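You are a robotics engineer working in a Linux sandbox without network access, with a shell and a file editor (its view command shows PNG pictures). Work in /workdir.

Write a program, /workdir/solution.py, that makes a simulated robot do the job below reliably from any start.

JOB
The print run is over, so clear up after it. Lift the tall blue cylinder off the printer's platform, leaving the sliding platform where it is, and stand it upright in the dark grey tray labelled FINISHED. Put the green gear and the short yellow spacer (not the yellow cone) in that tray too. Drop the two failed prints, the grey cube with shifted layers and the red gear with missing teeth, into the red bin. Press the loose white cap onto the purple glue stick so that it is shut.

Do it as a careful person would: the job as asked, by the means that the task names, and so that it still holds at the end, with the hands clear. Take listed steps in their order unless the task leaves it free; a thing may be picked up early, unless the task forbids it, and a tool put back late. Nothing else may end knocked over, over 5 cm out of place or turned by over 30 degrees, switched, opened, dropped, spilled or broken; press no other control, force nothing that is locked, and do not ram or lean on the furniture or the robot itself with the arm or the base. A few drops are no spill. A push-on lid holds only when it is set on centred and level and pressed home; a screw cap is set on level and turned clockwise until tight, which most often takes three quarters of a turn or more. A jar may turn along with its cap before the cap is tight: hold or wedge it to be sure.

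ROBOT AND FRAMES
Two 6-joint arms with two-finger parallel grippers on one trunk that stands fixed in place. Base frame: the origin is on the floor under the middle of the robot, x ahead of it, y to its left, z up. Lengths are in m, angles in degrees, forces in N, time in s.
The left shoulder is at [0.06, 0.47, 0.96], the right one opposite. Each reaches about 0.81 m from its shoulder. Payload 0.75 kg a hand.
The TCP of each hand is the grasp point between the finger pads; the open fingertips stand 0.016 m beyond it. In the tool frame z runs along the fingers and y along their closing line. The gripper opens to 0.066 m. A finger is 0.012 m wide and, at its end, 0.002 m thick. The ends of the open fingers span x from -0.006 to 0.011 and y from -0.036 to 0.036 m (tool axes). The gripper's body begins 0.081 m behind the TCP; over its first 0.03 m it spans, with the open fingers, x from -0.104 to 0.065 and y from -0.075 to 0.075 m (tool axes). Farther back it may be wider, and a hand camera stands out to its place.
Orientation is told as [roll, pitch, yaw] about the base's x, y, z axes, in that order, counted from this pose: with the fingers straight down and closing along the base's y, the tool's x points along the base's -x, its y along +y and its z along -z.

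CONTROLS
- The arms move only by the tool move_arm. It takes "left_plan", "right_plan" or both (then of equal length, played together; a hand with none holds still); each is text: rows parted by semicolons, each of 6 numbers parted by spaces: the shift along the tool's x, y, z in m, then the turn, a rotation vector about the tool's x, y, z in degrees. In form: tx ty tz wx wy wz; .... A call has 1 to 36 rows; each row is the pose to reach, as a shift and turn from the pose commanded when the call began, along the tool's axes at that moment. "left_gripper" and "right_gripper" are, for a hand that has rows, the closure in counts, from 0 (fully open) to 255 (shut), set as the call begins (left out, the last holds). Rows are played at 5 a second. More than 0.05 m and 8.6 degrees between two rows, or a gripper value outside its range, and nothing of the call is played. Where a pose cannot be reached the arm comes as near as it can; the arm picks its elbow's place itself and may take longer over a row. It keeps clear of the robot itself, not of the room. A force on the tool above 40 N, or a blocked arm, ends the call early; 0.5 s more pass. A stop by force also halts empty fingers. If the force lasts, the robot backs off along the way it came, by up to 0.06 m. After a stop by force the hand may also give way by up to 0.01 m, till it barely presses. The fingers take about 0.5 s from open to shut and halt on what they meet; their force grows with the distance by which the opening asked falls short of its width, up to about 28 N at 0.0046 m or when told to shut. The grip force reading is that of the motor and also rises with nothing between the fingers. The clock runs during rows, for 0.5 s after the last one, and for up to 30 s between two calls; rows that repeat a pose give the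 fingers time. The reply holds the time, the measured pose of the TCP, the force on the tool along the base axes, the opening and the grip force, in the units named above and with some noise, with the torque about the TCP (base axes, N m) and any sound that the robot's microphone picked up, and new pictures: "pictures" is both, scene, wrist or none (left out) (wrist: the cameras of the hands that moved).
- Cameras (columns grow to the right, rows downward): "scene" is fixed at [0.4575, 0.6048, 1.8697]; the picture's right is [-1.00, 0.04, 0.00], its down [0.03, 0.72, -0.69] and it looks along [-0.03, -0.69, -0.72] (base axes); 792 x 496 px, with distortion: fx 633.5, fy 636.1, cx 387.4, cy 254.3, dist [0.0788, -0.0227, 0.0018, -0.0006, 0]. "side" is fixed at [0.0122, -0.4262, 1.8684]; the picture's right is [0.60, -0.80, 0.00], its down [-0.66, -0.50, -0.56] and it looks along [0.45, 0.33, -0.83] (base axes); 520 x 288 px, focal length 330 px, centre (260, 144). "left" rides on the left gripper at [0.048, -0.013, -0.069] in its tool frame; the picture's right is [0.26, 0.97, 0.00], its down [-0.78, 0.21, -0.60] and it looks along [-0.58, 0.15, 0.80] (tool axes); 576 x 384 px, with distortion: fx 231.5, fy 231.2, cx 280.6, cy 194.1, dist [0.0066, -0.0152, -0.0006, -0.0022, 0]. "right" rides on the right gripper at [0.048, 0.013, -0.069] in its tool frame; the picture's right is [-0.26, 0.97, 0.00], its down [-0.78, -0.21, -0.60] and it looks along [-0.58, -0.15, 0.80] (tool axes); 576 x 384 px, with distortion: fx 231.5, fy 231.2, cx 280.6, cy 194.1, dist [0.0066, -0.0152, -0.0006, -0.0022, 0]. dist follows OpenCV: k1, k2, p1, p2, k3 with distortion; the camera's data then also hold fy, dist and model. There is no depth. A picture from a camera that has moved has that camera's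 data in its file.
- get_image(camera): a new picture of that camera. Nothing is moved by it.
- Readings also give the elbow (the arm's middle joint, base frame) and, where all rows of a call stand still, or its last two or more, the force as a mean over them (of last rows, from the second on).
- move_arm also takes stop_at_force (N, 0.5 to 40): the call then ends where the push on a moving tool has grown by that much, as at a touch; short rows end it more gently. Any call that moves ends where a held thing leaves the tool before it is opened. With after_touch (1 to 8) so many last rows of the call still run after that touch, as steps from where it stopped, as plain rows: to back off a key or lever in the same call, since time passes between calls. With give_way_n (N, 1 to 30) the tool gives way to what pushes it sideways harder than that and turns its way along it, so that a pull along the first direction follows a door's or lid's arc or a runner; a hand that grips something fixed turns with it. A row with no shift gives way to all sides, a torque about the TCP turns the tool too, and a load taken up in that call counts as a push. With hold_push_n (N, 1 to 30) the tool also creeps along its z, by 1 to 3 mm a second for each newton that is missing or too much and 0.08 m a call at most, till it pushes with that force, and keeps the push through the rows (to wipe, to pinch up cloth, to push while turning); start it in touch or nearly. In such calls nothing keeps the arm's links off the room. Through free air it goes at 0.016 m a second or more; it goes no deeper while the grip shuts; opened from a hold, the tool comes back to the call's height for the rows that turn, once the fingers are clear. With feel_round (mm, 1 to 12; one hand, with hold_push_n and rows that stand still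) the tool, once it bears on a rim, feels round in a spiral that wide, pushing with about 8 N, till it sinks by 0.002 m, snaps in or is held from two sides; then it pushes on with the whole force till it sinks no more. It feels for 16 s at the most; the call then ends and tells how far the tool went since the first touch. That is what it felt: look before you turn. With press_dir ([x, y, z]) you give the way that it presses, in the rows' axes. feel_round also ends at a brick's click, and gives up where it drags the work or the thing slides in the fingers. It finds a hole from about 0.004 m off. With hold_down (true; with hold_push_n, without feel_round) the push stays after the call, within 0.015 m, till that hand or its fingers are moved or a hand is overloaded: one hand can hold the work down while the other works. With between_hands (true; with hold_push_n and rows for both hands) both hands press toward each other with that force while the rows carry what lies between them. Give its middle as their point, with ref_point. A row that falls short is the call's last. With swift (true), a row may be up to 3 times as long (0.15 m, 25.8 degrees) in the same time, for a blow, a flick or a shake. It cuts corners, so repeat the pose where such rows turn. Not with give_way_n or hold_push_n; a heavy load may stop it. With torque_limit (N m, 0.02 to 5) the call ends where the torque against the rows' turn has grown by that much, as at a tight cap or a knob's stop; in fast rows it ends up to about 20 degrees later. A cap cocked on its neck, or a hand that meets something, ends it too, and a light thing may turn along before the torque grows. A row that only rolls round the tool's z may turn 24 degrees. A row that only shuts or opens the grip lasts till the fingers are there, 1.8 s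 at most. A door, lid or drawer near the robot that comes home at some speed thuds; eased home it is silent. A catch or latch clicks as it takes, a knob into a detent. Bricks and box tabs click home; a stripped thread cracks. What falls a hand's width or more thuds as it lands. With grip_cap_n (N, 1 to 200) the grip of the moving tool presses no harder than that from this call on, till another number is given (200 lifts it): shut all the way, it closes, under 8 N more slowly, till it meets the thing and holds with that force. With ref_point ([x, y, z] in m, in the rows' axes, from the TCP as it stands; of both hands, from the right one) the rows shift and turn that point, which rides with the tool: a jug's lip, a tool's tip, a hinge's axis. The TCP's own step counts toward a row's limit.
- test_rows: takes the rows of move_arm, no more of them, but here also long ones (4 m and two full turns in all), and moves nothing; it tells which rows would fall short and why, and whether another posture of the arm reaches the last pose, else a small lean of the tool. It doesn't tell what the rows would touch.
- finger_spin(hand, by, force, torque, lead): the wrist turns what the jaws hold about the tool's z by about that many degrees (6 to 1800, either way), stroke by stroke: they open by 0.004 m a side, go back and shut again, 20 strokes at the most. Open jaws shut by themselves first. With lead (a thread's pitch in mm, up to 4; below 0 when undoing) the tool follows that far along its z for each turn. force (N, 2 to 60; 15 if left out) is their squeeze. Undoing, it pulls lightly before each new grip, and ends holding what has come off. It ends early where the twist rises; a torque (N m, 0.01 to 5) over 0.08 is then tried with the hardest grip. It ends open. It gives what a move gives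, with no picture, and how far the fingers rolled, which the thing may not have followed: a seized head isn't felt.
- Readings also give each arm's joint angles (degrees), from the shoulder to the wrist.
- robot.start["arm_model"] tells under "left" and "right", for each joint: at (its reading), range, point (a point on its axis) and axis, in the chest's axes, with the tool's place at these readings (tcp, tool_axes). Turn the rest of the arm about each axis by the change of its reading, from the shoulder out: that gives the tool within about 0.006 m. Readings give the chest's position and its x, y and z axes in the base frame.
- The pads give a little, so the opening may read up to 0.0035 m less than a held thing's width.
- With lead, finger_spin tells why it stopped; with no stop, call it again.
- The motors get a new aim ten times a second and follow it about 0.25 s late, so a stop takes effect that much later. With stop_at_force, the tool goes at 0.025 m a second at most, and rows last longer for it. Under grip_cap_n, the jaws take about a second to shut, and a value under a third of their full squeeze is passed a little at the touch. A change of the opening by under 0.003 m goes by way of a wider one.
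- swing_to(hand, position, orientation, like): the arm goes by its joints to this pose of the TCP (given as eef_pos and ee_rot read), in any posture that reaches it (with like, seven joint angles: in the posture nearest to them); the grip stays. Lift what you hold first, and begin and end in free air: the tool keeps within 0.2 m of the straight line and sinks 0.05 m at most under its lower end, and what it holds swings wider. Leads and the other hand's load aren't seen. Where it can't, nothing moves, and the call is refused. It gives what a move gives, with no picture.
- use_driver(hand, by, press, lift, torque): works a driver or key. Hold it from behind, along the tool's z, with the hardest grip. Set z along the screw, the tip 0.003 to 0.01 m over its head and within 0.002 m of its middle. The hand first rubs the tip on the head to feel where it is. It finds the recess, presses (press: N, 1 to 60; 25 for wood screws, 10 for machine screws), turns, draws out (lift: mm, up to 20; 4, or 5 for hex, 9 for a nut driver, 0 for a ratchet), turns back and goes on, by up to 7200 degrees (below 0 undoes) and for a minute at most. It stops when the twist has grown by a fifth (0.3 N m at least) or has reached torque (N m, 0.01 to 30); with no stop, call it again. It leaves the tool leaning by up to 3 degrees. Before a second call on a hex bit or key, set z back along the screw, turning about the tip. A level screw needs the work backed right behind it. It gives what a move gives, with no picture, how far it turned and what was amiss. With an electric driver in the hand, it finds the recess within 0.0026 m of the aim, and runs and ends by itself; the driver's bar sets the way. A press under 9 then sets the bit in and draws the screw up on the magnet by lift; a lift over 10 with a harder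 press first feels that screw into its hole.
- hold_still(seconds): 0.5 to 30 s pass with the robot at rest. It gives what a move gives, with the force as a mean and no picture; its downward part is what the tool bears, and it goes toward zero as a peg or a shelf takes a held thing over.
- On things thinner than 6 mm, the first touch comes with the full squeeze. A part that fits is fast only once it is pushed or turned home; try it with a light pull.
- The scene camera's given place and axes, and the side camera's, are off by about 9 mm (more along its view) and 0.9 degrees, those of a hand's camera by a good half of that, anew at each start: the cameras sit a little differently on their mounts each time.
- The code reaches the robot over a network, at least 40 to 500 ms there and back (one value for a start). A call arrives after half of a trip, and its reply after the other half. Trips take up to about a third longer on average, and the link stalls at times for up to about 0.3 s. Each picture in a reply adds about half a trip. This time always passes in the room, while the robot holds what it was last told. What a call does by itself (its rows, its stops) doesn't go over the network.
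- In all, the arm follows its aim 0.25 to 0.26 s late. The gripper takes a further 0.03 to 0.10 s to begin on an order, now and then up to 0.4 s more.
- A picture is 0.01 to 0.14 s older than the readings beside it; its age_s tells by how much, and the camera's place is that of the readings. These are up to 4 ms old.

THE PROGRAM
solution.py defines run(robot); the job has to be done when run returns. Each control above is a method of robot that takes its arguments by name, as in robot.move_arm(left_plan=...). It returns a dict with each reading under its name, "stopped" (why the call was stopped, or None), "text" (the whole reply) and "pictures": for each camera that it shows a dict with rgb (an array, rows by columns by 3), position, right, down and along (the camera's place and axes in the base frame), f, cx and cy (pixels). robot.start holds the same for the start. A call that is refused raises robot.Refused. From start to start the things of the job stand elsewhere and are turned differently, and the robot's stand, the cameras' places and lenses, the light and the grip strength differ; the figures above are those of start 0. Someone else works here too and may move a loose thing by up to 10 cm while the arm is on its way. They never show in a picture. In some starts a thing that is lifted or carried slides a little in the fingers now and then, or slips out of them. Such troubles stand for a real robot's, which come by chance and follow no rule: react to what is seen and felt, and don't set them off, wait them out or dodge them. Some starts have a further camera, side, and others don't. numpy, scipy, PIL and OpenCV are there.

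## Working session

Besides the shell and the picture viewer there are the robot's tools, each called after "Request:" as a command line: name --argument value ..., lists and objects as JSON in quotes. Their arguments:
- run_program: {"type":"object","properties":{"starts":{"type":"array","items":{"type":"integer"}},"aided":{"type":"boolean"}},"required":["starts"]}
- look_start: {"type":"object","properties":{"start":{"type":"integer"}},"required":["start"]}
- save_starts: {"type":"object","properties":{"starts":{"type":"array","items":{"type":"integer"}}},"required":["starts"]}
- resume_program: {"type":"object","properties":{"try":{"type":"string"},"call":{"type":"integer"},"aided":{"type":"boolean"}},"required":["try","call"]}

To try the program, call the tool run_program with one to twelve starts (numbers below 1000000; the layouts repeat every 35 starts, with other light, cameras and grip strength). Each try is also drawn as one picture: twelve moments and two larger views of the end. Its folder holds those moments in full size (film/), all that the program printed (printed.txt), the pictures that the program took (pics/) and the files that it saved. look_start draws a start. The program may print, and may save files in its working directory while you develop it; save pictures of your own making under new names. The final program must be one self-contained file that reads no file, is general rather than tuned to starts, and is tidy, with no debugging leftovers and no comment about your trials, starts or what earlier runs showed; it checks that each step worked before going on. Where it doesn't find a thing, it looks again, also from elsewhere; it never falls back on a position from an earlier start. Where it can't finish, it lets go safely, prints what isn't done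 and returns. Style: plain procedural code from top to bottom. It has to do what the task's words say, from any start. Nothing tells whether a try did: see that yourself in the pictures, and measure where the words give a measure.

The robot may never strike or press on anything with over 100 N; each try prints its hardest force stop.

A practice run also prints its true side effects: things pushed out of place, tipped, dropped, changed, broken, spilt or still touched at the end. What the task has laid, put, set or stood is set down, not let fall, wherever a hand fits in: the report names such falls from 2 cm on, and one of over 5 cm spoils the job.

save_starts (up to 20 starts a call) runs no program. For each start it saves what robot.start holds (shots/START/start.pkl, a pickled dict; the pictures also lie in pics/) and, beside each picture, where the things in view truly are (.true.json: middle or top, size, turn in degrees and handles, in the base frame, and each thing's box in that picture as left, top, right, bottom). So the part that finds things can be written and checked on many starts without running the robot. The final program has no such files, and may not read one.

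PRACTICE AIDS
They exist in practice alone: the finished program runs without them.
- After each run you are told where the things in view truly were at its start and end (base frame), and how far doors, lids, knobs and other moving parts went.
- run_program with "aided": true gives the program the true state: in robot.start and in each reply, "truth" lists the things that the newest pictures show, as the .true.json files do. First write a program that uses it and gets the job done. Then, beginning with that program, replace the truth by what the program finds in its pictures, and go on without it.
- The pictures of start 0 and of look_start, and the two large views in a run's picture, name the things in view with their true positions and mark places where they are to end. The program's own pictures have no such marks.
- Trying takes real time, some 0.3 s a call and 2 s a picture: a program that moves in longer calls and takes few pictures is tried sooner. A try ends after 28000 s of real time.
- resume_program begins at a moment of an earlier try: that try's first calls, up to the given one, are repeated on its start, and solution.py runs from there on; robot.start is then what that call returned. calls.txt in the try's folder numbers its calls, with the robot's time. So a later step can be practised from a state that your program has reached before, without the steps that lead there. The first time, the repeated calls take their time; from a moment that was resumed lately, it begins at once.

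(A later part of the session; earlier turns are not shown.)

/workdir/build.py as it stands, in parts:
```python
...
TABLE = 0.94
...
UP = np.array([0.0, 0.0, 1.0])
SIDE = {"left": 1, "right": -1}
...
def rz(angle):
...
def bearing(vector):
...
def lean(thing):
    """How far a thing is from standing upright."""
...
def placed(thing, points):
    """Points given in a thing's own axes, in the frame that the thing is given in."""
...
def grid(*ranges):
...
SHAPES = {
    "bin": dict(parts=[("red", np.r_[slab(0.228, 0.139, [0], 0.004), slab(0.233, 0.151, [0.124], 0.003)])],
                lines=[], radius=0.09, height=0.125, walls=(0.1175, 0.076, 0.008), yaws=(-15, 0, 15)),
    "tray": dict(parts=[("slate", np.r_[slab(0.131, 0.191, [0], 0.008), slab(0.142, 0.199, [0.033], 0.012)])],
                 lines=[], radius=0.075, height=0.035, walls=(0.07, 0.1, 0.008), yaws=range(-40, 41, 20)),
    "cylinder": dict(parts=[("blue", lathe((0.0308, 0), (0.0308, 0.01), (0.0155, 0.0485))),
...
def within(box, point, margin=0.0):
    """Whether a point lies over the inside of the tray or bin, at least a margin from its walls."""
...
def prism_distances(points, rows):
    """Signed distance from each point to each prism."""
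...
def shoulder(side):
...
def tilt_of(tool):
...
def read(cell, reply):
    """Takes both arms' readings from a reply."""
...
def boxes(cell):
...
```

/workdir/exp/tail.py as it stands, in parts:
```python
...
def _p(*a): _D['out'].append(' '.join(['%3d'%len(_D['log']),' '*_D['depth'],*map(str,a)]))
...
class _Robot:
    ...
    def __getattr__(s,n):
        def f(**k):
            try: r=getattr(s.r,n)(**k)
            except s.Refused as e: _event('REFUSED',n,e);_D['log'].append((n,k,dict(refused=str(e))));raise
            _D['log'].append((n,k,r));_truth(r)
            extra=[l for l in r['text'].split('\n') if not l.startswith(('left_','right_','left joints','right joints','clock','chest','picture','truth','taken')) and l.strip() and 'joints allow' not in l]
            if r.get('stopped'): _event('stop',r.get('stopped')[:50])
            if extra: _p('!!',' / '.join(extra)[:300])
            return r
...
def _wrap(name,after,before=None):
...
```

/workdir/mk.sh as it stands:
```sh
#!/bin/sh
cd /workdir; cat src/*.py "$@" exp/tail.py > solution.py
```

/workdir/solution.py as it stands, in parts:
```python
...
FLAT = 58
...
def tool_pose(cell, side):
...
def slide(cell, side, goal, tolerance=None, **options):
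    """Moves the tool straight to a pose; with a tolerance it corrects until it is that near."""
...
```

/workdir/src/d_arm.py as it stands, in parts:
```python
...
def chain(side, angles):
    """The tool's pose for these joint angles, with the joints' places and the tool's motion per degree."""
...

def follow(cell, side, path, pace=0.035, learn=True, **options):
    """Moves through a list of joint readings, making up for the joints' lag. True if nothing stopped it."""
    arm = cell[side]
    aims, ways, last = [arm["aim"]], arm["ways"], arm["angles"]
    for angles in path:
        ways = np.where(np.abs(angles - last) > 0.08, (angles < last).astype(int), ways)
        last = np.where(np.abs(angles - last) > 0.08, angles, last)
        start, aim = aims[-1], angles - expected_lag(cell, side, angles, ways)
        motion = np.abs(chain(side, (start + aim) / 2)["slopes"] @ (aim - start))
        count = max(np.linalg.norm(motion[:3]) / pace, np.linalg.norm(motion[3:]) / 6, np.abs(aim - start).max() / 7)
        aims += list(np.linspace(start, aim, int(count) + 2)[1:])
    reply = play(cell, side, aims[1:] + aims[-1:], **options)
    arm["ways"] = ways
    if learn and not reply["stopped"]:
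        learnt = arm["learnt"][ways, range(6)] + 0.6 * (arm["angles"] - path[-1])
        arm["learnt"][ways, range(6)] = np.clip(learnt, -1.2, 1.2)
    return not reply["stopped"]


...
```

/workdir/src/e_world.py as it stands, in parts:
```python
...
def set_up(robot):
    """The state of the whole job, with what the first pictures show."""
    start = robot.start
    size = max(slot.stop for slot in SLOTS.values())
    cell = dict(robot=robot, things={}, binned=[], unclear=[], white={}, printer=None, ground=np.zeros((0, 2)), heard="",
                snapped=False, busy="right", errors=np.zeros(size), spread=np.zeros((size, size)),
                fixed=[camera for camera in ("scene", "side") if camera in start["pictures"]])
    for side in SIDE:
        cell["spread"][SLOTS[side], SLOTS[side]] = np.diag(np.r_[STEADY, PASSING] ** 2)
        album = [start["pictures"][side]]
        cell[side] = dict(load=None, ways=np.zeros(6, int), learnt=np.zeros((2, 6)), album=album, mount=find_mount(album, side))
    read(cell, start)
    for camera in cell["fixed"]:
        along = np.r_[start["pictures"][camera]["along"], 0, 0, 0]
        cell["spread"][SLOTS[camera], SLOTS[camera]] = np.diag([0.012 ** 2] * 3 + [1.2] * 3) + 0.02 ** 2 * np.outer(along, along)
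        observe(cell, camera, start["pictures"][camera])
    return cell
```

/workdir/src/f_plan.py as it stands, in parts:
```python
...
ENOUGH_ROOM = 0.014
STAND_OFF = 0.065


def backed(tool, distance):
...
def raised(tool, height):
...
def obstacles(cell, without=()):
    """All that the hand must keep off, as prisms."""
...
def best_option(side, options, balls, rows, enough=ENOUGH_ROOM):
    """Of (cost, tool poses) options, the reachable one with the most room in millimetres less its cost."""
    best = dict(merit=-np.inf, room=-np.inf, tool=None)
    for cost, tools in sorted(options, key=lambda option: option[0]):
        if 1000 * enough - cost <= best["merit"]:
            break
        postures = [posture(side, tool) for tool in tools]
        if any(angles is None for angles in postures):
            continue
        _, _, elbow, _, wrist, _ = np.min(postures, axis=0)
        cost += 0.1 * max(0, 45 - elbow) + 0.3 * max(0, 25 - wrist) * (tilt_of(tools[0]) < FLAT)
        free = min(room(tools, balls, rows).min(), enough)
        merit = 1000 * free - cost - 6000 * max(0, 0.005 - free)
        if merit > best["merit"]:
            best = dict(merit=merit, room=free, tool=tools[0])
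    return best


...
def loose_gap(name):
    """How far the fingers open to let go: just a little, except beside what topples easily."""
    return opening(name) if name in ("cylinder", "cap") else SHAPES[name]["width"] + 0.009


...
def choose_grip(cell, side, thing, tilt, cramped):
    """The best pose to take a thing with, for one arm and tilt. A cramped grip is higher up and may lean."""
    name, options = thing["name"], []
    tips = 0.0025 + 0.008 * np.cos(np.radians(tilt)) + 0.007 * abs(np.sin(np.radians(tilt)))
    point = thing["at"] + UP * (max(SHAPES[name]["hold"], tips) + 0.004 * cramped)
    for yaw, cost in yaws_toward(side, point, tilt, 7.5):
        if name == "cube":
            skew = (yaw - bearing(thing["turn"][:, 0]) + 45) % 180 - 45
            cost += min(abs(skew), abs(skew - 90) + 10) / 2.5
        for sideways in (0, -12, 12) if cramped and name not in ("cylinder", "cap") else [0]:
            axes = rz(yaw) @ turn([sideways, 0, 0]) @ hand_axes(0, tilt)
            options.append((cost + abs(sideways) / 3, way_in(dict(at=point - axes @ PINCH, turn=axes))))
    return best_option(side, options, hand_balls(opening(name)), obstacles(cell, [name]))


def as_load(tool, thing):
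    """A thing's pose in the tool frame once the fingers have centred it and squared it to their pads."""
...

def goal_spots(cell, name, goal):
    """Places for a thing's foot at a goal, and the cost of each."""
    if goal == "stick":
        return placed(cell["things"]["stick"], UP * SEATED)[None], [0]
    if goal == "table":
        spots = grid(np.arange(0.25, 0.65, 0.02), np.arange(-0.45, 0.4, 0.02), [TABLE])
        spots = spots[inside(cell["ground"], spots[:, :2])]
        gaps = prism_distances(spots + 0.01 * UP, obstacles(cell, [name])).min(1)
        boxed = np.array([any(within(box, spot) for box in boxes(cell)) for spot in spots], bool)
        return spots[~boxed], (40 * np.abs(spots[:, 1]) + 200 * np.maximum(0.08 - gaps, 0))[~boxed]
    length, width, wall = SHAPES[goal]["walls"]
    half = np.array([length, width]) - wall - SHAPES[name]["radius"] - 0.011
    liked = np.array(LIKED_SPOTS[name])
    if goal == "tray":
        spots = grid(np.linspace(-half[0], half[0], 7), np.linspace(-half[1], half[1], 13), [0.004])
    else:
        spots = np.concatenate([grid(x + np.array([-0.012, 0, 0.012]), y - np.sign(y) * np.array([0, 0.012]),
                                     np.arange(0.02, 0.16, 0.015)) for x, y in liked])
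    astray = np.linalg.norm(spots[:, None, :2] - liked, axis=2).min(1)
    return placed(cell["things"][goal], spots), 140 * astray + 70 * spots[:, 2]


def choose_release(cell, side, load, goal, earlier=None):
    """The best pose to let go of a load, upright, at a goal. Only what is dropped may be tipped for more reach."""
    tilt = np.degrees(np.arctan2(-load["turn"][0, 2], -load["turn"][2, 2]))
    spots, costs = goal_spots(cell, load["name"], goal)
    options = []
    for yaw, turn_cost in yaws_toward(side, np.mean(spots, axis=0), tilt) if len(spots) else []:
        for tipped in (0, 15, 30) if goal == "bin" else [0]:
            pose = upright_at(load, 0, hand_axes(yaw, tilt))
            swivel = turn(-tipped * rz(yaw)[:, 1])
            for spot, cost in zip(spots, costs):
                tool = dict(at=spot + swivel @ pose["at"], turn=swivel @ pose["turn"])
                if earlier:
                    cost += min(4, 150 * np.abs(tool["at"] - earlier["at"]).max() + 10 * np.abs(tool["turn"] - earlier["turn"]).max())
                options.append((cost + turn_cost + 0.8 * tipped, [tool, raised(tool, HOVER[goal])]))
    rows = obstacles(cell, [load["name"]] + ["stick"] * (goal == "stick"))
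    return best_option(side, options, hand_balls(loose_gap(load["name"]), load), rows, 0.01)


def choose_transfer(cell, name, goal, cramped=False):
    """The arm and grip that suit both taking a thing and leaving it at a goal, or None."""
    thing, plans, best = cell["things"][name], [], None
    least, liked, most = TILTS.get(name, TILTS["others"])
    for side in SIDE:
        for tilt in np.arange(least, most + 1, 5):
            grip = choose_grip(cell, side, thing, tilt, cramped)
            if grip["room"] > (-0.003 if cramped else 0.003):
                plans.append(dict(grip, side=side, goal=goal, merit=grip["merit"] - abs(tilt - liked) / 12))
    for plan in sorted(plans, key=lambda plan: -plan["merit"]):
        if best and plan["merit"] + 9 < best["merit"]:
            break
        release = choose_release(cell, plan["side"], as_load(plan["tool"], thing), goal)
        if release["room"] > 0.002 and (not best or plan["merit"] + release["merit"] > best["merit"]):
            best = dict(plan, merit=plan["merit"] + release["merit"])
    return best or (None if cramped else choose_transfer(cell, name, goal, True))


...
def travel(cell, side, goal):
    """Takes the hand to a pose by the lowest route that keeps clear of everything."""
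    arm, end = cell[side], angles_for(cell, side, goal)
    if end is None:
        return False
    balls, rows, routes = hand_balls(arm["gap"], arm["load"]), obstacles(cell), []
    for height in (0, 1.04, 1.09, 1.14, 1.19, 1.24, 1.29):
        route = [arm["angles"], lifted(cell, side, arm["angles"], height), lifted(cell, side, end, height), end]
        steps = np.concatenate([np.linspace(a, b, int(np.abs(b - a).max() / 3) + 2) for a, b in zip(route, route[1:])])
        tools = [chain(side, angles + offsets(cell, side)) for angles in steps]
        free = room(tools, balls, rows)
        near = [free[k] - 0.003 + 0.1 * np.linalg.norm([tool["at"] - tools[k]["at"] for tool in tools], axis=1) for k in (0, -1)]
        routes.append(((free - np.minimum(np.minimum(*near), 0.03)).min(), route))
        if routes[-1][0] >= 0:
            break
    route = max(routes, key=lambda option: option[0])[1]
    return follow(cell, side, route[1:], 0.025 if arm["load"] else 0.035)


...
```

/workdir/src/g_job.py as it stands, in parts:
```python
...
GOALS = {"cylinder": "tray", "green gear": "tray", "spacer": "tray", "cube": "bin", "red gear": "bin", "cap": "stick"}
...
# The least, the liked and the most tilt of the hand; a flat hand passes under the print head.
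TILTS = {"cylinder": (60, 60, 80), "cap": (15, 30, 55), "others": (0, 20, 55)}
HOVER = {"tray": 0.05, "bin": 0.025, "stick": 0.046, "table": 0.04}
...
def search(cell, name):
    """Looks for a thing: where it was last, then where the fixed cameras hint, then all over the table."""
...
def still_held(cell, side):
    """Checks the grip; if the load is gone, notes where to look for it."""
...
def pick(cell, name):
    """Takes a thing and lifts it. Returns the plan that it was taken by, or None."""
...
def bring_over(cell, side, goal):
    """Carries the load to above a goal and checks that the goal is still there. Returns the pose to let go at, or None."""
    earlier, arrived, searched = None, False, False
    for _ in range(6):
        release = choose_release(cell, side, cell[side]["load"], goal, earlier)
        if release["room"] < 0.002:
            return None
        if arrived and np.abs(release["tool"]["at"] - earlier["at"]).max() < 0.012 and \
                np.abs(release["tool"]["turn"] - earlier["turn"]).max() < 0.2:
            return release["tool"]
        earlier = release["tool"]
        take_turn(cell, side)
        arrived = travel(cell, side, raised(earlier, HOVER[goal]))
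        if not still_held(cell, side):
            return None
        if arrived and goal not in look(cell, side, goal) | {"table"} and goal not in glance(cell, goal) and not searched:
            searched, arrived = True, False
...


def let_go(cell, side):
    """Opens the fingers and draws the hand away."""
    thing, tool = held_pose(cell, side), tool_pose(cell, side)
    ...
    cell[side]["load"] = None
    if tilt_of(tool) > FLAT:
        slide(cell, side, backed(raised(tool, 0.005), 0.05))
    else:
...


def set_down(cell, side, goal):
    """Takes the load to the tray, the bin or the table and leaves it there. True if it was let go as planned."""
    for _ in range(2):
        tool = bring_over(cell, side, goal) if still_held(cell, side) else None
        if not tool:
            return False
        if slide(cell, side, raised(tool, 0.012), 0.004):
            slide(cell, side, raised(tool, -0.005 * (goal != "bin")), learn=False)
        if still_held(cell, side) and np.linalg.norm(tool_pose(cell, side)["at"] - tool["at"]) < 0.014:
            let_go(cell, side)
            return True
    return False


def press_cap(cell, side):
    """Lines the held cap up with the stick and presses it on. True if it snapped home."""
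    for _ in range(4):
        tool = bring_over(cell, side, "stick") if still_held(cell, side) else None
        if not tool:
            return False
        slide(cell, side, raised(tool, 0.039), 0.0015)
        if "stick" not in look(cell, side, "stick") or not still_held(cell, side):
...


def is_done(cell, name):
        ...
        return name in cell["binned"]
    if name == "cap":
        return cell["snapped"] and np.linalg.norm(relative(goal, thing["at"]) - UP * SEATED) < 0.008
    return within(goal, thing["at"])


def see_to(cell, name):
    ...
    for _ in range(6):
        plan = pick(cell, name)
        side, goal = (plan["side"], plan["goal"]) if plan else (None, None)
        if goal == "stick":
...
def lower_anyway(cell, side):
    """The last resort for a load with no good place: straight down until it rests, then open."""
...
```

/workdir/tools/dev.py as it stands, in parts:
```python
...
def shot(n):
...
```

```bash
cd /workdir && cp -r src old/src_v2 && python3 - <<'E'
def sub(f,*pairs):
    s=open(f).read()
    for a,b in pairs:
        assert s.count(a)==1,(f,a,s.count(a))
        s=s.replace(a,b)
    open(f,'w').write(s)
sub('src/f_plan.py',
('''        cost += 0.1 * max(0, 45 - elbow) + 0.3''','''        cost += 0.25 * max(0, 50 - elbow) + 0.3'''),
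('''            best = dict(merit=merit, room=free, tool=tools[0])''','''            best = dict(merit=merit, room=free, tool=tools[0], hover=tools[-1], elbow=elbow)'''),
('''name in ("cylinder", "cap") else SHAPES''','''name in TOPPLING else SHAPES'''),
('''if cramped and name not in ("cylinder", "cap") else''','''if cramped and name not in TOPPLING else'''),
('''STAND_OFF = 0.065
''','''STAND_OFF = 0.065
TOPPLING = ("cylinder", "cap", "stick")
'''),
('''def goal_spots(cell, name, goal):''','''def way_out(tool, goal):
    """The poses that the hand passes on its way to a goal and back. It leaves the bin on a slant, to stay in reach."""
    if goal != "bin":
        return [tool, raised(tool, HOVER[goal])]
    rise = max(HOVER[goal], TABLE + SHAPES[goal]["height"] + HOVER[goal] - tool["at"][2])
    return [backed(raised(tool, step), step) for step in np.linspace(0, rise / (1 - tool["turn"][2, 2]), 2 + int(rise / 0.03))]


def goal_spots(cell, side, name, goal):'''),
('''    if goal == "table":
        spots = grid(''','''    if name == "stick":
        toward = rz(bearing(shoulder(side) - cell["stick home"]))
        return cell["stick home"] + np.array([0.035 * (toward @ rz(by))[:, 0] for by in (0, -30, 30)]), [0, 2, 2]
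    if goal == "table":
        spots = grid('''),
('''goal_spots(cell, load["name"], goal)''','''goal_spots(cell, side, load["name"], goal)'''),
('''[tool, raised(tool, HOVER[goal])]))
    rows''','''way_out(tool, goal)))
    rows'''),
('''load), rows, 0.01)''','''load), rows, 0.015 if goal == "bin" else 0.01)'''),
('''def choose_transfer(cell, name, goal, cramped=False):''','''def choose_transfer(cell, name, goal, cramped, sides=SIDE):'''),
('''    for side in SIDE:
        for tilt in np.arange(least''','''    for side in sides:
        for tilt in np.arange(least'''),
('''        if best and plan["merit"] + 9 < best["merit"]:''','''        if best and plan["merit"] + 10 < best["merit"]:'''),
('''merit=plan["merit"] + release["merit"])
    return best or (None if cramped else choose_transfer(cell, name, goal, True))
''','''merit=plan["merit"] + release["merit"], elbow=release["elbow"])
    return best


def choose_plan(cell, name):
    """The best transfer for a thing: straight to its goal or, if that is awkward, first to an open place on the table."""
    best = None
    for goal, cramped, cost in ((GOALS[name], False, 0), (GOALS[name], True, 5), ("table", False, 22), ("table", True, 27)):
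        plan = choose_transfer(cell, name, goal, cramped) if not best or best["merit"] < 0 else None
        if plan and (not best or plan["merit"] - cost > best["merit"]):
            best = dict(plan, merit=plan["merit"] - cost)
    return best
'''))
sub('src/g_job.py',
('''TILTS = {"cylinder": (60, 60, 80), ''','''TILTS = {"cylinder": (60, 60, 80), "stick": (60, 65, 70), '''))
E
cat > tools/tplan.py <<'E'
from lib import *
rng=np.random.default_rng(int(sys.argv[3])) if len(sys.argv)>3 else None
for n in range(int(sys.argv[1]),int(sys.argv[2])):
    s,T=shot(n);t0=time.time()
    cell=dict(things={k:dict(name=k,at=t[:3].copy(),turn=rz(t[3]),trust=1) for k,t in T.items()},left=dict(load=None),right=dict(load=None),printer=T['cylinder'][:2])
    cell['ground']=cv2.convexHull(np.float32([t[:2] for k,t in T.items() if k!='cylinder']))[:,0]
    out=[]
    for k,g in GOALS.items():
        if rng and k!='cylinder':
            th=cell['things'][k];rows=obstacles(cell,[k])
            while 1:
                at=th['at']+rz(rng.uniform(0,360))[:,0]*rng.uniform(.04,.1)
                if at[0]>T['bin'][0]-.22 and prism_distances([at+.005*UP],rows).min()>SHAPES[k]['radius']+.008 and not any(within(b,at) for b in boxes(cell)): break
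            th['at']=at
        for _ in range(3):
            p=choose_plan(cell,k)
            if not p:
                out.append('%s NONE %s'%(k,(cell['things'][k]['at']-T['bin'][:3])[:2].round(3)));cell['things'].pop(k);break
            ld=as_load(p['tool'],cell['things'][k]);th=cell['things'].pop(k);r=choose_release(cell,p['side'],ld,p['goal'])
            at=placed(r['tool'],ld['at'])
            if p['goal']!='bin': cell['things'][k]=dict(th,at=at)
            tip=lean(dict(turn=r['tool']['turn']@ld['turn']))
            if (not rng and (g!='tray' or p['merit']<10)) or min(p['room'],r['room'])<.004 or p['goal']!=g: out.append('%s%s %s%.0f %.0f/%.0f e%.0f m%.0f%s'%(k[:3],'>table' if p['goal']!=g else '',p['side'][0],tilt_of(p['tool']),p['room']*1e3,r['room']*1e3,r['elbow'],p['merit'],' z%.0f%s'%((at[2]-.94)*100,' T%.0f'%tip if tip>2 else '') if p['goal']=='bin' else ''))
            if p['goal']==g: break
    if out: print(n,' | '.join(out),'%.0fs'%(time.time()-t0),flush=True)
E
python3 tools/tplan.py 0 18 > /tmp/e1 2>&1 & python3 tools/tplan.py 18 35 > /tmp/e2 2>&1; wait; cat /tmp/e1 /tmp/e2
```

```text
0 cub r45 14/15 e49 m13 z14 | red r40 14/15 e54 m16 z14 | cap l30 14/10 e93 m23 8s
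1 cub l30 14/15 e52 m16 z8 | red l30 14/15 e53 m18 z14 | cap l30 14/10 e85 m24 13s
2 cub r45 14/15 e49 m12 z14 | red r40 14/15 e54 m18 z14 | cap l30 14/10 e73 m24 8s
3 cub r40 14/15 e56 m16 z14 | red r30 14/15 e50 m18 z14 | cap l40 14/10 e46 m22 9s
4 cub l30 14/15 e62 m13 z9 | red l30 14/15 e77 m18 z14 | cap l30 14/10 e75 m24 9s
5 cub r50 14/10 e31 m5 z12 | red l45 14/15 e54 m16 z14 | cap l30 14/10 e56 m24 9s
6 cub r45 14/15 e51 m15 z14 | red r40 14/15 e54 m18 z14 | cap l30 14/10 e54 m24 11s
7 cub>table r28 5/10 e85 m-30 | cub l20 14/14 e51 m19 z4 | red l20 14/15 e63 m19 z14 | cap l30 14/10 e104 m24 13s
8 cub l50 14/15 e66 m7 z12 | red l30 14/15 e54 m18 z14 | cap l35 14/10 e114 m23 10s
9 cub l50 14/15 e53 m5 z14 | red l45 14/15 e54 m16 z14 | cap l30 14/10 e92 m24 9s
10 cub r35 11/15 e24 m1 z12 | red r40 14/15 e54 m17 z14 | cap l55 9/10 e36 m13 8s
11 cub r40 14/15 e55 m19 z8 | red r25 14/15 e54 m19 z14 | cap l30 14/10 e89 m24 10s
12 cub l40 13/15 e64 m15 z9 | red l30 14/15 e54 m18 z14 | cap l30 14/10 e98 m24 9s
13 cub r45 14/15 e51 m14 z14 | red r40 14/15 e54 m18 z14 | cap l30 14/10 e89 m24 9s
14 cub r45 14/15 e51 m10 z14 | red r40 14/15 e54 m18 z14 | cap l55 6/10 e116 m10 9s
15 cub r35 14/14 e61 m16 z8 | red r20 14/15 e59 m19 z14 | cap l30 14/10 e93 m24 10s
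16 cub l30 14/15 e52 m19 z8 | red r40 14/15 e51 m17 z14 | cap l35 4/10 e117 m3 9s
17 cub r50 14/15 e66 m15 z9 | red r25 14/15 e50 m19 z14 | cap l45 14/10 e55 m23 7s
18 cub r35 14/14 e61 m17 z8 | red r20 14/15 e59 m19 z14 | cap l30 14/10 e52 m24 9s
19 cub r46 5/15 e47 m-18 z14 T15 | red r55 6/15 e52 m7 z14 | cap l30 14/10 e76 m24 9s
20 cub l40 14/15 e35 m12 z11 | red l45 14/15 e54 m16 z14 | cap l35 14/10 e48 m23 7s
21 cub l50 14/15 e57 m16 z14 | red r40 14/15 e54 m18 z14 | cap l35 14/10 e65 m23 12s
22 cub l35 14/15 e59 m12 z9 | red l30 14/15 e54 m18 z14 | cap l30 14/10 e103 m24 12s
23 cub r45 14/15 e51 m12 z14 | red r40 14/15 e54 m18 z14 | cap l30 14/10 e104 m24 12s
24 cub r40 14/15 e55 m18 z8 | red r25 14/15 e54 m19 z14 | cap l30 14/10 e60 m24 8s
25 cub r30 14/14 e51 m18 z8 | red r25 14/15 e66 m19 z14 | cap l50 14/10 e53 m22 7s
26 cub r25 14/15 e54 m20 z8 | red r25 14/15 e77 m19 z14 | cap l30 14/10 e73 m24 8s
27 cub r45 13/15 e51 m6 z12 | red l30 14/15 e53 m18 z14 | cap l30 14/10 e111 m24 8s
28 cub r40 14/15 e55 m17 z8 | red r25 14/15 e54 m18 z14 | cap l30 14/10 e71 m24 6s
29 cub r40 14/15 e55 m18 z8 | red r25 14/15 e54 m19 z14 | cap l40 14/10 e53 m23 9s
30 cub r45 14/15 e51 m15 z12 | red l30 14/15 e53 m18 z14 | cap l30 14/10 e102 m24 11s
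31 cub l50 14/15 e57 m15 z14 | red r40 14/15 e54 m18 z14 | cap l30 14/10 e71 m24 11s
32 cub r40 14/15 e55 m18 z8 | red r30 14/15 e63 m18 z14 | cap l30 14/10 e91 m24 7s
33 cub l30 14/15 e49 m13 z9 | red l30 14/15 e54 m18 z14 | cap l45 8/10 e118 m15 9s
34 cub r45 14/15 e51 m16 z14 | red r40 14/15 e54 m17 z14 | cap l35 14/10 e78 m22 10s
```

```bash
cd /workdir && grep -n "choose_transfer\|choose_plan\|way_out\|stick home\|HOVER" src/*.py exp/tail.py | cut -c1-170
```

```text
src/f_plan.py:125:def way_out(tool, goal):
src/f_plan.py:128:        return [tool, raised(tool, HOVER[goal])]
src/f_plan.py:129:    rise = max(HOVER[goal], TABLE + SHAPES[goal]["height"] + HOVER[goal] - tool["at"][2])
src/f_plan.py:138:        toward = rz(bearing(shoulder(side) - cell["stick home"]))
src/f_plan.py:139:        return cell["stick home"] + np.array([0.035 * (toward @ rz(by))[:, 0] for by in (0, -30, 30)]), [0, 2, 2]
src/f_plan.py:171:                options.append((cost + turn_cost + 0.8 * tipped, way_out(tool, goal)))
src/f_plan.py:176:def choose_transfer(cell, name, goal, cramped, sides=SIDE):
src/f_plan.py:194:def choose_plan(cell, name):
src/f_plan.py:198:        plan = choose_transfer(cell, name, goal, cramped) if not best or best["merit"] < 0 else None
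src/g_job.py:11:HOVER = {"tray": 0.05, "bin": 0.025, "stick": 0.046, "table": 0.04}
src/g_job.py:140:        plan = choose_transfer(cell, name, GOALS[name]) or choose_transfer(cell, name, "table")
src/g_job.py:176:        arrived = travel(cell, side, raised(earlier, HOVER[goal]))
exp/tail.py:68:_wrap('choose_transfer',lambda r,cell,name,goal,*a:_p('plan',name,goal,a,r and (r['side'],round(tilt_of(r['tool'])),round(r['room']*1000))))
```

```bash
cd /workdir && cat > tools/sub.py <<'E'
def sub(f,*pairs):
    s=open(f).read()
    for a,b in pairs:
        assert s.count(a)==1,(f,a,s.count(a))
        s=s.replace(a,b)
    open(f,'w').write(s)
E
python3 - <<'E'
import sys;sys.path.insert(0,'tools')
from sub import sub
sub('src/f_plan.py',
('def goal_spots(cell, side, name, goal):','def goal_spots(cell, name, goal):'),
('goal_spots(cell, side, load["name"], goal)','goal_spots(cell, load["name"], goal)'),
('''        toward = rz(bearing(shoulder(side) - cell["stick home"]))
        return cell["stick home"] + np.array([0.035 * (toward @ rz(by))[:, 0] for by in (0, -30, 30)]), [0, 2, 2]
''','''        toward = bearing(to_shoulder(cell["stick home"]))
        return cell["stick home"] + np.array([0.035 * rz(toward + by)[:, 0] for by in (0, -30, 30)]), [0, 2, 2]
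'''),
('''def goal_spots(''','''def to_shoulder(point):
    """The step from a point to the nearer shoulder."""
    return min((shoulder(side) - point for side in SIDE), key=np.linalg.norm)


def goal_spots('''),
('goal, cramped, sides=SIDE):','goal, cramped):'),('for side in sides:','for side in SIDE:'),
(', elbow=release["elbow"])',')'),
('''    best = None
    for goal, cramped, cost in ((GOALS[name], False, 0), (GOALS[name], True, 5), ("table", False, 22), ("table", True, 27)):
''','''    best, final = None, GOALS.get(name, "table")
    for goal, cramped, cost in ((final, False, 0), (final, True, 5), ("table", False, 22), ("table", True, 27)):
'''))
sub('src/e_world.py',('''snapped=False, busy''','''snapped=False, busy'''))
sub('src/g_job.py',
('plan = choose_transfer(cell, name, GOALS[name]) or choose_transfer(cell, name, "table")','plan = choose_plan(cell, name)'),
('Returns the pose to let go at, or None."""','Returns the way to let go, or None."""'),
('''            return release["tool"]
        earlier = release["tool"]''','''            return release
        earlier = release["tool"]'''),
('travel(cell, side, raised(earlier, HOVER[goal]))','travel(cell, side, release["hover"])'),
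('''def let_go(cell, side):
    """Opens the fingers and draws the hand away."""''','''def let_go(cell, side, away=None):
    """Opens the fingers and draws the hand away, to a given pose or else clear of what it held."""'''),
('''    if tilt_of(tool) > FLAT:
        slide(cell, side, backed(raised(tool, 0.005), 0.05))''','''    if away or tilt_of(tool) > FLAT:
        slide(cell, side, away or backed(raised(tool, 0.005), 0.05))'''),
('''        tool = bring_over(cell, side, goal) if still_held(cell, side) else None
        if not tool:
            return False
        if slide(cell, side, raised(tool, 0.012), 0.004):
            slide(cell, side, raised(tool, -0.005 * (goal != "bin")), learn=False)
        if still_held(cell, side) and np.linalg.norm(tool_pose(cell, side)["at"] - tool["at"]) < 0.014:
            let_go(cell, side)
''','''        release = bring_over(cell, side, goal) if still_held(cell, side) else None
        if not release:
            return False
        tool = release["tool"]
        if goal == "bin":
            slide(cell, side, tool, 0.005)
        elif slide(cell, side, raised(tool, 0.012), 0.004):
            slide(cell, side, raised(tool, -0.005), learn=False)
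        if still_held(cell, side) and np.linalg.norm(tool_pose(cell, side)["at"] - tool["at"]) < 0.014:
            let_go(cell, side, release["hover"] if goal == "bin" else None)
'''),
('''        tool = bring_over(cell, side, "stick") if still_held(cell, side) else None
        if not tool:
            return False
''','''        release = bring_over(cell, side, "stick") if still_held(cell, side) else None
        if not release:
            return False
        tool = release["tool"]
'''),
('''def press_cap(''','''def draw_stick_nearer(cell):
    """Moves a far-off stick a little, once: at full stretch the joints' friction reads as an overload."""
    at = cell["things"]["stick"]["at"]
    if "stick home" not in cell and np.linalg.norm(to_shoulder(at)) > 0.69:
        cell["stick home"] = at
        plan = pick(cell, "stick")
        if plan and not set_down(cell, plan["side"], "table") and cell[plan["side"]]["load"]:
            lower_anyway(cell, plan["side"])
        search(cell, "stick")


def press_cap('''),
('''        plan = pick(cell, name)
        side, goal =''','''        if name == "cap":
            draw_stick_nearer(cell)
        plan = pick(cell, name)
        side, goal ='''))
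sub('exp/tail.py',
("""_wrap('choose_transfer',lambda r,cell,name,goal,*a:_p('plan',name,goal,a,r and (r['side'],round(tilt_of(r['tool'])),round(r['room']*1000))))""",
"""_wrap('choose_plan',lambda r,cell,name:_p('plan',name,r and (r['goal'],r['side'],round(tilt_of(r['tool'])),round(r['room']*1000),round(r['merit']))))"""),
("if extra: _p(","extra=[l for l in extra if not l.startswith('stops so far')]\n            if extra: _p("))
E
./mk.sh && python3 -c "import ast;ast.parse(open('solution.py').read())" && wc -l solution.py
```

```text
1641 solution.py
```

Request:
run_program --starts '[7,10,19,17,18,20]' --aided true

```text
start 7: the program ran to its end; ended at 267 s after 168 calls; force stops 0; side effects: none; picture: runs/010_start7/film.png
truly, at the start (base frame, m): cylinder middle [0.619, -0.082, 1.113], turned 90.0 degrees; finished tray top [0.46, -0.1, 0.944], turned 90.0 degrees; cube with shifted layers middle [0.422, 0.037, 0.952], turned -139.0 degrees; reject bin middle [0.48, 0.16, 1.002], turned 90.0 degrees; gear with missing teeth middle [0.275, 0.205, 0.948], turned -150.0 degrees; gear middle [0.339, -0.102, 0.948], turned -49.0 degrees; spacer middle [0.264, -0.273, 0.952], turned 79.0 degrees; glue stick middle [0.428, 0.314, 0.982], turned -131.0 degrees; glue stick cap middle [0.34, 0.26, 0.954], turned 90.0 degrees; bench scale tare button middle [0.564, 0.49, 0.959], slid to -0.0 (shut 0.0, open 0.002); cube with shifted layers middle [0.446, 0.184, 0.956], turned -179.0 degrees; bench scale middle [0.65, 0.545, 0.949], turned -90.0 degrees; cone middle [0.583, 0.735, 0.971], turned 136.0 degrees; gear with missing teeth middle [0.52, 0.151, 0.952], turned -96.0 degrees
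truly, at the end (base frame, m): cylinder middle [0.484, -0.048, 1.013], turned 100.0 degrees; finished tray top [0.46, -0.1, 0.944], turned 90.0 degrees; cube with shifted layers middle [0.466, 0.128, 0.956], turned -97.0 degrees; reject bin middle [0.48, 0.16, 1.002], turned 90.0 degrees; gear with missing teeth middle [0.413, 0.13, 0.952], turned -143.0 degrees; gear middle [0.437, -0.118, 0.952], turned -88.0 degrees; spacer middle [0.495, -0.132, 0.956], turned 48.0 degrees; glue stick middle [0.424, 0.316, 0.982], turned -131.0 degrees; glue stick cap middle [0.424, 0.316, 1.022], turned 103.0 degrees; bench scale tare button middle [0.564, 0.49, 0.959], slid to -0.0 (shut 0.0, open 0.002); cube with shifted layers middle [0.446, 0.184, 0.956], turned -179.0 degrees; bench scale middle [0.65, 0.545, 0.949], turned -90.0 degrees
truly, parts that move: bench scale tare button slides from 0 (shut) to 2 (open) mm: -0 at the start, -0 to -0 on the way, -0 at the end; printer print key slides from 0 (shut) to 3 (open) mm: -0 at the start, -0 to -0 on the way, -0 at the end; printer home key slides from 0 (shut) to 3 (open) mm: -0 at the start, -0 to -0 on the way, -0 at the end; printer park key slides from 0 (shut) to 3 (open) mm: -0 at the start, -0 to -0 on the way, -0 at the end; printer stop key slides from 0 (shut) to 3 (open) mm: -0 at the start, -0 to -0 on the way, -0 at the end; printer heat key slides from 0 (shut) to 3 (open) mm: -0 at the start, -0 to -0 on the way, -0 at the end; print platform slides from 0 (shut) to 160 (open) mm: 0 at the start, 0 to 0 on the way, 0 at the end; print head slides from -5 (shut) to 125 (open) mm: -0 at the start, -0 to -0 on the way, -0 at the end
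All done.
calls 169 cpu 22 pics 52

start 10: the program ran to its end; ended at 370 s after 202 calls; force stops 0; side effects: none; picture: runs/010_start10/film.png
truly, at the start (base frame, m): cylinder middle [0.719, -0.282, 1.113], turned 90.0 degrees; finished tray top [0.56, -0.3, 0.944], turned 90.0 degrees; cube with shifted layers middle [0.458, -0.151, 0.952], turned -178.0 degrees; reject bin middle [0.58, -0.04, 1.002], turned 90.0 degrees; gear with missing teeth middle [0.391, -0.078, 0.948], turned 96.0 degrees; gear middle [0.375, -0.179, 0.948], turned 93.0 degrees; spacer middle [0.408, -0.37, 0.952], turned -144.0 degrees; glue stick middle [0.656, 0.079, 0.982], turned -130.0 degrees; finished tray middle [0.56, -0.3, 0.957], turned 90.0 degrees; cone middle [0.683, 0.535, 0.971], turned 136.0 degrees
truly, at the end (base frame, m): cylinder middle [0.584, -0.251, 1.013], turned 92.0 degrees; finished tray top [0.56, -0.3, 0.944], turned 90.0 degrees; cube with shifted layers middle [0.641, 0.01, 0.957], turned -15.0 degrees; reject bin middle [0.58, -0.04, 1.002], turned 90.0 degrees; gear middle [0.539, -0.319, 0.952], turned 53.0 degrees; spacer middle [0.595, -0.343, 0.956], turned -142.0 degrees; glue stick middle [0.624, 0.099, 0.982], turned -131.0 degrees; finished tray middle [0.56, -0.3, 0.957], turned 90.0 degrees
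truly, parts that move: bench scale tare button slides from 0 (shut) to 2 (open) mm: -0 at the start, -0 to -0 on the way, -0 at the end; print platform slides from 0 (shut) to 160 (open) mm: 0 at the start, 0 to 0 on the way, 0 at the end; upright cable chain slides from -2 (shut) to 168 (open) mm: 0.2 at the start, 0.2 to 0.3 on the way, 0.3 at the end; print head slides from -5 (shut) to 125 (open) mm: -0 at the start, -0 to -0 on the way, -0 at the end; printer stop key slides from 0 (shut) to 3 (open) mm: -0 at the start, -0 to -0 on the way, -0 at the end; printer heat key slides from 0 (shut) to 3 (open) mm: -0 at the start, -0 to -0 on the way, -0 at the end; filament feed lever turns from 0 (shut) to 60 (open) degrees: -0 at the start, -0 to -0 on the way, -0 at the end; printer gantry slides from 0 (shut) to 168 (open) mm: 0.5 at the start, 0.5 to 0.7 on the way, 0.7 at the end
All done.
calls 203 cpu 22 pics 62 74:moved cube [ 90. -17.   0.] tilt 0

start 19: the program ran to its end; ended at 160 s after 92 calls; force stops 0; side effects: none; picture: runs/010_start19/film.png
truly, at the start (base frame, m): cylinder middle [0.719, -0.182, 1.113], turned 90.0 degrees; finished tray top [0.523, -0.236, 0.944], turned -95.0 degrees; cube with shifted layers middle [0.557, -0.053, 0.952], turned 115.0 degrees; reject bin middle [0.58, 0.06, 1.002], turned 90.0 degrees; gear with missing teeth middle [0.478, -0.074, 0.948], turned -171.0 degrees; gear middle [0.394, -0.137, 0.948], turned 86.0 degrees; spacer middle [0.408, -0.323, 0.952], turned -62.0 degrees; glue stick middle [0.541, 0.264, 0.982], turned 62.0 degrees; finished tray middle [0.523, -0.236, 0.957], turned -95.0 degrees; glue stick cap middle [0.44, 0.16, 0.954], turned 90.0 degrees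; bench scale tare button middle [0.664, 0.39, 0.959], slid to -0.0 (shut 0.0, open 0.002)
truly, at the end (base frame, m): cylinder middle [0.55, -0.186, 1.013], turned 96.0 degrees; finished tray top [0.523, -0.236, 0.944], turned -95.0 degrees; cube with shifted layers middle [0.65, 0.094, 0.957], turned -140.0 degrees; reject bin middle [0.58, 0.06, 1.002], turned 90.0 degrees; gear with missing teeth middle [0.478, -0.074, 0.948], turned -171.0 degrees; gear middle [0.499, -0.251, 0.952], turned 38.0 degrees; spacer middle [0.554, -0.281, 0.956], turned -73.0 degrees; glue stick middle [0.541, 0.264, 0.982], turned 62.0 degrees; glue stick cap middle [0.44, 0.16, 0.954], turned 90.0 degrees; finished tray middle [0.523, -0.236, 0.957], turned -95.0 degrees; bench scale tare button middle [0.664, 0.39, 0.959], slid to -0.0 (shut 0.0, open 0.002)
truly, parts that move: bench scale tare button slides from 0 (shut) to 2 (open) mm: -0 at the start, -0 to -0 on the way, -0 at the end; print platform slides from 0 (shut) to 160 (open) mm: 0 at the start, 0 to 0 on the way, 0 at the end; upright cable chain slides from -2 (shut) to 168 (open) mm: 0.2 at the start, 0.2 to 0.3 on the way, 0.3 at the end; print head slides from -5 (shut) to 125 (open) mm: -0 at the start, -0 to -0 on the way, -0 at the end; printer stop key slides from 0 (shut) to 3 (open) mm: -0 at the start, -0 to -0 on the way, -0 at the end; printer heat key slides from 0 (shut) to 3 (open) mm: -0 at the start, -0 to -0 on the way, -0 at the end; filament feed lever turns from 0 (shut) to 60 (open) degrees: -0 at the start, -0 to -0 on the way, -0 at the end; printer park key slides from 0 (shut) to 3 (open) mm: -0 at the start, -0 to -0 on the way, -0 at the end
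   reply = play(cell, side, aims[1:] + aims[-1:], **options)
  File "solution.py", line 596, in play
    reply = cell["robot"].move_arm(**options)
  File "solution.py", line 1591, in f
    try: r=getattr(s.r,n)(**k)
           ~~~~~~~~~~~~~~^^^^^
    return self._answer()
           ~~~~~~~~~~~~^^
Refused: row 15 steps farther than a row can; nothing moved

calls 93 cpu 15 pics 33 92:REFUSED move_arm row 15 steps farther than a row can; nothing moved; 93:CRASH

start 17: the program ran to its end; ended at 238 s after 163 calls; force stops 0; side effects: none; picture: runs/010_start17/film.png
truly, at the start (base frame, m): cylinder middle [0.719, -0.382, 1.113], turned 90.0 degrees; finished tray top [0.56, -0.4, 0.944], turned 90.0 degrees; cube with shifted layers middle [0.393, -0.307, 0.952], turned 83.0 degrees; reject bin middle [0.58, -0.14, 1.002], turned 90.0 degrees; gear with missing teeth middle [0.399, -0.166, 0.948], turned 130.0 degrees; gear middle [0.382, -0.39, 0.948], turned 145.0 degrees; spacer middle [0.376, -0.473, 0.952], turned 46.0 degrees; glue stick middle [0.605, 0.127, 0.982], turned 141.0 degrees; finished tray middle [0.56, -0.4, 0.957], turned 90.0 degrees; cone middle [0.683, 0.435, 0.971], turned 136.0 degrees; star knob middle [0.683, 0.535, 0.958], turned 116.0 degrees
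truly, at the end (base frame, m): cylinder middle [0.588, -0.354, 1.013], turned 94.0 degrees; finished tray top [0.56, -0.4, 0.944], turned 90.0 degrees; cube with shifted layers middle [0.596, -0.114, 0.956], turned 30.0 degrees; reject bin middle [0.58, -0.14, 1.002], turned 90.0 degrees; gear with missing teeth middle [0.507, -0.171, 0.952], turned 122.0 degrees; gear middle [0.54, -0.418, 0.952], turned 139.0 degrees; spacer middle [0.598, -0.444, 0.956], turned 54.0 degrees; glue stick middle [0.608, 0.125, 0.982], turned 141.0 degrees; finished tray middle [0.56, -0.4, 0.957], turned 90.0 degrees; cone middle [0.683, 0.435, 0.971], turned 136.0 degrees; star knob middle [0.683, 0.535, 0.958], turned 116.0 degrees
truly, parts that move: bench scale tare button slides from 0 (shut) to 2 (open) mm: -0 at the start, -0 to -0 on the way, -0 at the end; print platform slides from 0 (shut) to 160 (open) mm: 0 at the start, 0 to 0 on the way, 0 at the end; upright cable chain slides from -2 (shut) to 168 (open) mm: 0.2 at the start, 0.2 to 0.3 on the way, 0.3 at the end; printer stop key slides from 0 (shut) to 3 (open) mm: -0 at the start, -0 to -0 on the way, -0 at the end; print head slides from -5 (shut) to 125 (open) mm: -0 at the start, -0 to -0 on the way, -0 at the end; printer heat key slides from 0 (shut) to 3 (open) mm: -0 at the start, -0 to -0 on the way, -0 at the end; filament feed lever turns from 0 (shut) to 60 (open) degrees: -0 at the start, -0 to -0 on the way, -0 at the end; printer park key slides from 0 (shut) to 3 (open) mm: -0 at the start, -0 to -0 on the way, -0 at the end
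All done.
calls 164 cpu 18 pics 58

start 18: the program ran to its end; ended at 308 s after 182 calls; force stops 0; side effects: none; picture: runs/010_start18/film.png
truly, at the start (base frame, m): cylinder middle [0.619, -0.332, 1.113], turned 90.0 degrees; finished tray top [0.46, -0.35, 0.944], turned 90.0 degrees; cube with shifted layers middle [0.292, -0.216, 0.952], turned -166.0 degrees; reject bin middle [0.48, -0.09, 1.002], turned 90.0 degrees; gear with missing teeth middle [0.283, -0.1, 0.948], turned 97.0 degrees; gear middle [0.272, -0.335, 0.948], turned 89.0 degrees; spacer middle [0.392, -0.513, 0.952], turned -160.0 degrees; glue stick middle [0.496, 0.075, 0.982], turned 50.0 degrees; finished tray middle [0.46, -0.35, 0.957], turned 90.0 degrees; cone middle [0.583, 0.485, 0.971], turned 136.0 degrees; star knob middle [0.583, 0.585, 0.958], turned 116.0 degrees; sample tray middle [0.615, 0.535, 0.955], turned 87.0 degrees; print platform middle [0.639, -0.332, 1.036], slid to 0.0 (shut 0.0, open 0.16); gear middle [0.645, 0.485, 0.952], turned 162.0 degrees; test cube middle [0.645, 0.585, 0.956], turned 163.0 degrees; bench scale middle [0.65, 0.295, 0.949], turned -90.0 degrees
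truly, at the end (base frame, m): cylinder middle [0.489, -0.288, 1.013], turned 102.0 degrees; finished tray top [0.46, -0.349, 0.944], turned 90.0 degrees; reject bin middle [0.48, -0.09, 1.002], turned 90.0 degrees; gear with missing teeth middle [0.413, -0.117, 0.952], turned 84.0 degrees; gear middle [0.441, -0.365, 0.952], turned 61.0 degrees; spacer middle [0.5, -0.389, 0.956], turned -150.0 degrees; glue stick middle [0.495, 0.076, 0.982], turned 50.0 degrees; finished tray middle [0.46, -0.349, 0.957], turned 90.0 degrees; print platform middle [0.639, -0.332, 1.036], slid to -0.0 (shut 0.0, open 0.16); bench scale tare button middle [0.564, 0.24, 0.959], slid to -0.0 (shut 0.0, open 0.002)
truly, parts that move: print platform slides from 0 (shut) to 160 (open) mm: 0 at the start, 0 to 0 on the way, -0 at the end; bench scale tare button slides from 0 (shut) to 2 (open) mm: -0 at the start, -0 to -0 on the way, -0 at the end; printer stop key slides from 0 (shut) to 3 (open) mm: -0 at the start, -0 to -0 on the way, -0 at the end; printer heat key slides from 0 (shut) to 3 (open) mm: -0 at the start, -0 to -0 on the way, -0 at the end; printer print key slides from 0 (shut) to 3 (open) mm: -0 at the start, -0 to -0 on the way, -0 at the end; printer home key slides from 0 (shut) to 3 (open) mm: -0 at the start, -0 to -0 on the way, -0 at the end; print head slides from -5 (shut) to 125 (open) mm: -0 at the start, -0 to -0 on the way, -0 at the end; printer gantry slides from 0 (shut) to 168 (open) mm: 0.5 at the start, 0.5 to 0.6 on the way, 0.6 at the end
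All done.
calls 183 cpu 23 pics 68 109:moved cube [-10. -56.   0.] tilt 0

start 20: the program ran to its end; ended at 158 s after 100 calls; force stops 0; side effects: none; picture: runs/010_start20/film.png
truly, at the start (base frame, m): cylinder middle [0.719, -0.182, 1.113], turned 90.0 degrees; finished tray top [0.531, -0.2, 0.944], turned 86.0 degrees; cube with shifted layers middle [0.424, -0.006, 0.952], turned 149.0 degrees; reject bin middle [0.58, 0.06, 1.002], turned 90.0 degrees; gear with missing teeth middle [0.377, 0.069, 0.948], turned 74.0 degrees; gear middle [0.375, -0.193, 0.948], turned 13.0 degrees; spacer middle [0.397, -0.378, 0.952], turned 152.0 degrees; glue stick middle [0.62, 0.209, 0.982], turned -171.0 degrees; glue stick cap middle [0.44, 0.16, 0.954], turned 90.0 degrees; finished tray middle [0.531, -0.2, 0.957], turned 86.0 degrees; bench scale tare button middle [0.664, 0.39, 0.959], slid to -0.0 (shut 0.0, open 0.002)
truly, at the end (base frame, m): cylinder middle [0.555, -0.154, 1.013], turned 99.0 degrees; finished tray top [0.531, -0.2, 0.944], turned 86.0 degrees; cube with shifted layers middle [0.554, 0.033, 0.956], turned 141.0 degrees; reject bin middle [0.58, 0.06, 1.002], turned 90.0 degrees; gear with missing teeth middle [0.377, 0.069, 0.948], turned 74.0 degrees; gear middle [0.508, -0.217, 0.952], turned -28.0 degrees; spacer middle [0.561, -0.245, 0.956], turned 155.0 degrees; glue stick middle [0.62, 0.209, 0.982], turned -171.0 degrees; glue stick cap middle [0.44, 0.16, 0.954], turned 90.0 degrees; finished tray middle [0.531, -0.2, 0.957], turned 86.0 degrees
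truly, parts that move: bench scale tare button slides from 0 (shut) to 2 (open) mm: -0 at the start, -0 to -0 on the way, -0 at the end; print platform slides from 0 (shut) to 160 (open) mm: 0 at the start, 0 to 0 on the way, 0 at the end; upright cable chain slides from -2 (shut) to 168 (open) mm: 0.2 at the start, 0.2 to 0.3 on the way, 0.3 at the end; print head slides from -5 (shut) to 125 (open) mm: -0 at the start, -0 to -0 on the way, -0 at the end; printer stop key slides from 0 (shut) to 3 (open) mm: -0 at the start, -0 to -0 on the way, -0 at the end; printer heat key slides from 0 (shut) to 3 (open) mm: -0 at the start, -0 to -0 on the way, -0 at the end; filament feed lever turns from 0 (shut) to 60 (open) degrees: -0 at the start, -0 to -0 on the way, -0 at the end; printer park key slides from 0 (shut) to 3 (open) mm: -0 at the start, -0 to -0 on the way, -0 at the end
    reply = play(cell, side, aims[1:] + aims[-1:], **options)
  File "solution.py", line 596, in play
    reply = cell["robot"].move_arm(**options)
  File "solution.py", line 1591, in f
    try: r=getattr(s.r,n)(**k)
           ~~~~~~~~~~~~~~^^^^^
    return self._answer()
           ~~~~~~~~~~~~^^
Refused: row 2 steps farther than a row can; nothing moved

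calls 101 cpu 14 pics 33 100:REFUSED move_arm row 2 steps farther than a row can; nothing moved; 101:CRASH
```

```bash
cd /workdir && for s in 19 20; do grep -v "^  File\|^    \|^Trace" runs/010_start$s/trace.txt | grep "^ *[0-9]" | tail -14 | cut -c1-160; grep "File" runs/010_start$s/trace.txt | awk '{print $NF}' | tr '\n' ' '; echo; done; python3 - <<'E'
import pickle,numpy as np
np.set_printoptions(suppress=True,precision=3,linewidth=200)
for s in (19,20):
    L,V=pickle.load(open('runs/010_start%d/log.pkl'%s,'rb'));k=L[-1][1];p=[v for a,v in k.items() if 'plan' in a][0]
    R=np.array([[float(x) for x in r.split()] for r in p.split(';')]);print(np.linalg.norm(np.diff(np.r_[[np.zeros(6)],R][:,:3],axis=0),axis=1))
E
```

```text
 85   see scene want bin OK [-0.2  1.4  0.1] bin,cap,cyl,gre,spa,sti,tra 
 86   slide True [ 558.   17. 1104.] miss [-0.   0.3  1. ] 0.9 F [-15. -13.  -4.]
 87    !! heard: thud
 87   gap 36.0 -> 35.7
 88   slide True [ 548.    7. 1129.] miss [ 0.1 -0.8  0.6] 1.1 F [17. 17.  3.]
 89   travel right True [ 290. -470. 1170.] tilt 8 miss 2 q [  0 -26  95  -1 102  -1]
 91   == comb cube
 91   comb cube -> False
 91  see_to cube -> True
 91  == see_to red gear
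 91   plan red gear ('bin', 'right', 55, 6, 7)
 92   gap 66.0 -> 65.8
 92    ## REFUSED move_arm row 15 steps farther than a row can; nothing moved
 93  ## CRASH
run run w see_to pick w travel follow play f call _answer 
 93   see scene want bin OK [10.2 10.3  0.3] bin,cyl,gre,spa,sti,tra 
 94   slide True [ 561.   46. 1071.] miss [-1.  -0.4 -2.2] 0.8 F [-2.  1.  3.]
 95    !! heard: thud
 95   gap 36.0 -> 36.0
 96   slide True [ 554.   51. 1096.] miss [1.6 1.2 6.6] 0.6 F [ 14. -13.   3.]
 97   travel left True [ 290.  470. 1170.] tilt 8 miss 4 q [  0 -27  95  -4 103   1]
 99   == comb cube
 99   comb cube -> False
 99  see_to cube -> True
 99  == see_to red gear
 99   plan red gear ('bin', 'left', 45, 14, 16)
100   gap 66.0 -> 66.0
100    ## REFUSED move_arm row 2 steps farther than a row can; nothing moved
101  ## CRASH
run run w see_to pick w travel follow play f call _answer 
[0.001 0.026 0.026 0.027 0.028 0.03  0.031 0.033 0.036 0.038 0.04  0.043 0.046 0.048 0.051 0.023 0.024 0.   ]
[0.002 0.034 0.034 0.034 0.033 0.033 0.032 0.031 0.03  0.029 0.028 0.027 0.026 0.025 0.    0.   ]
```

```bash
cd /workdir && python3 - <<'E'
import sys;sys.path.insert(0,'tools')
from sub import sub
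sub('src/d_arm.py',
('''        motion = np.abs(chain(side, (start + aim) / 2)["slopes"] @ (aim - start))
        count = max(np.linalg.norm(motion[:3]) / pace, np.linalg.norm(motion[3:]) / 6, np.abs(aim - start).max() / 7)
''','''        motion = np.array([chain(side, between)["slopes"] @ (aim - start) for between in np.linspace(start, aim, 5)])
        shift, spin = np.linalg.norm(motion.reshape(5, 2, 3), axis=2).max(0)
        count = max(shift / pace, spin / 7, np.abs(aim - start).max() / 7)
'''),
('''        reply = cell["robot"].move_arm(**options)
''','''        try:
            reply = cell["robot"].move_arm(**options)
        except cell["robot"].Refused:
            return dict(stopped="refused", pictures={})
'''),
('def follow(cell, side, path, pace=0.035,','def follow(cell, side, path, pace=0.04,'))
sub('src/f_plan.py',('0.025 if arm["load"] else 0.035)','0.028 if arm["load"] else 0.04)'))
E
./mk.sh
```

```text
(no output)
```

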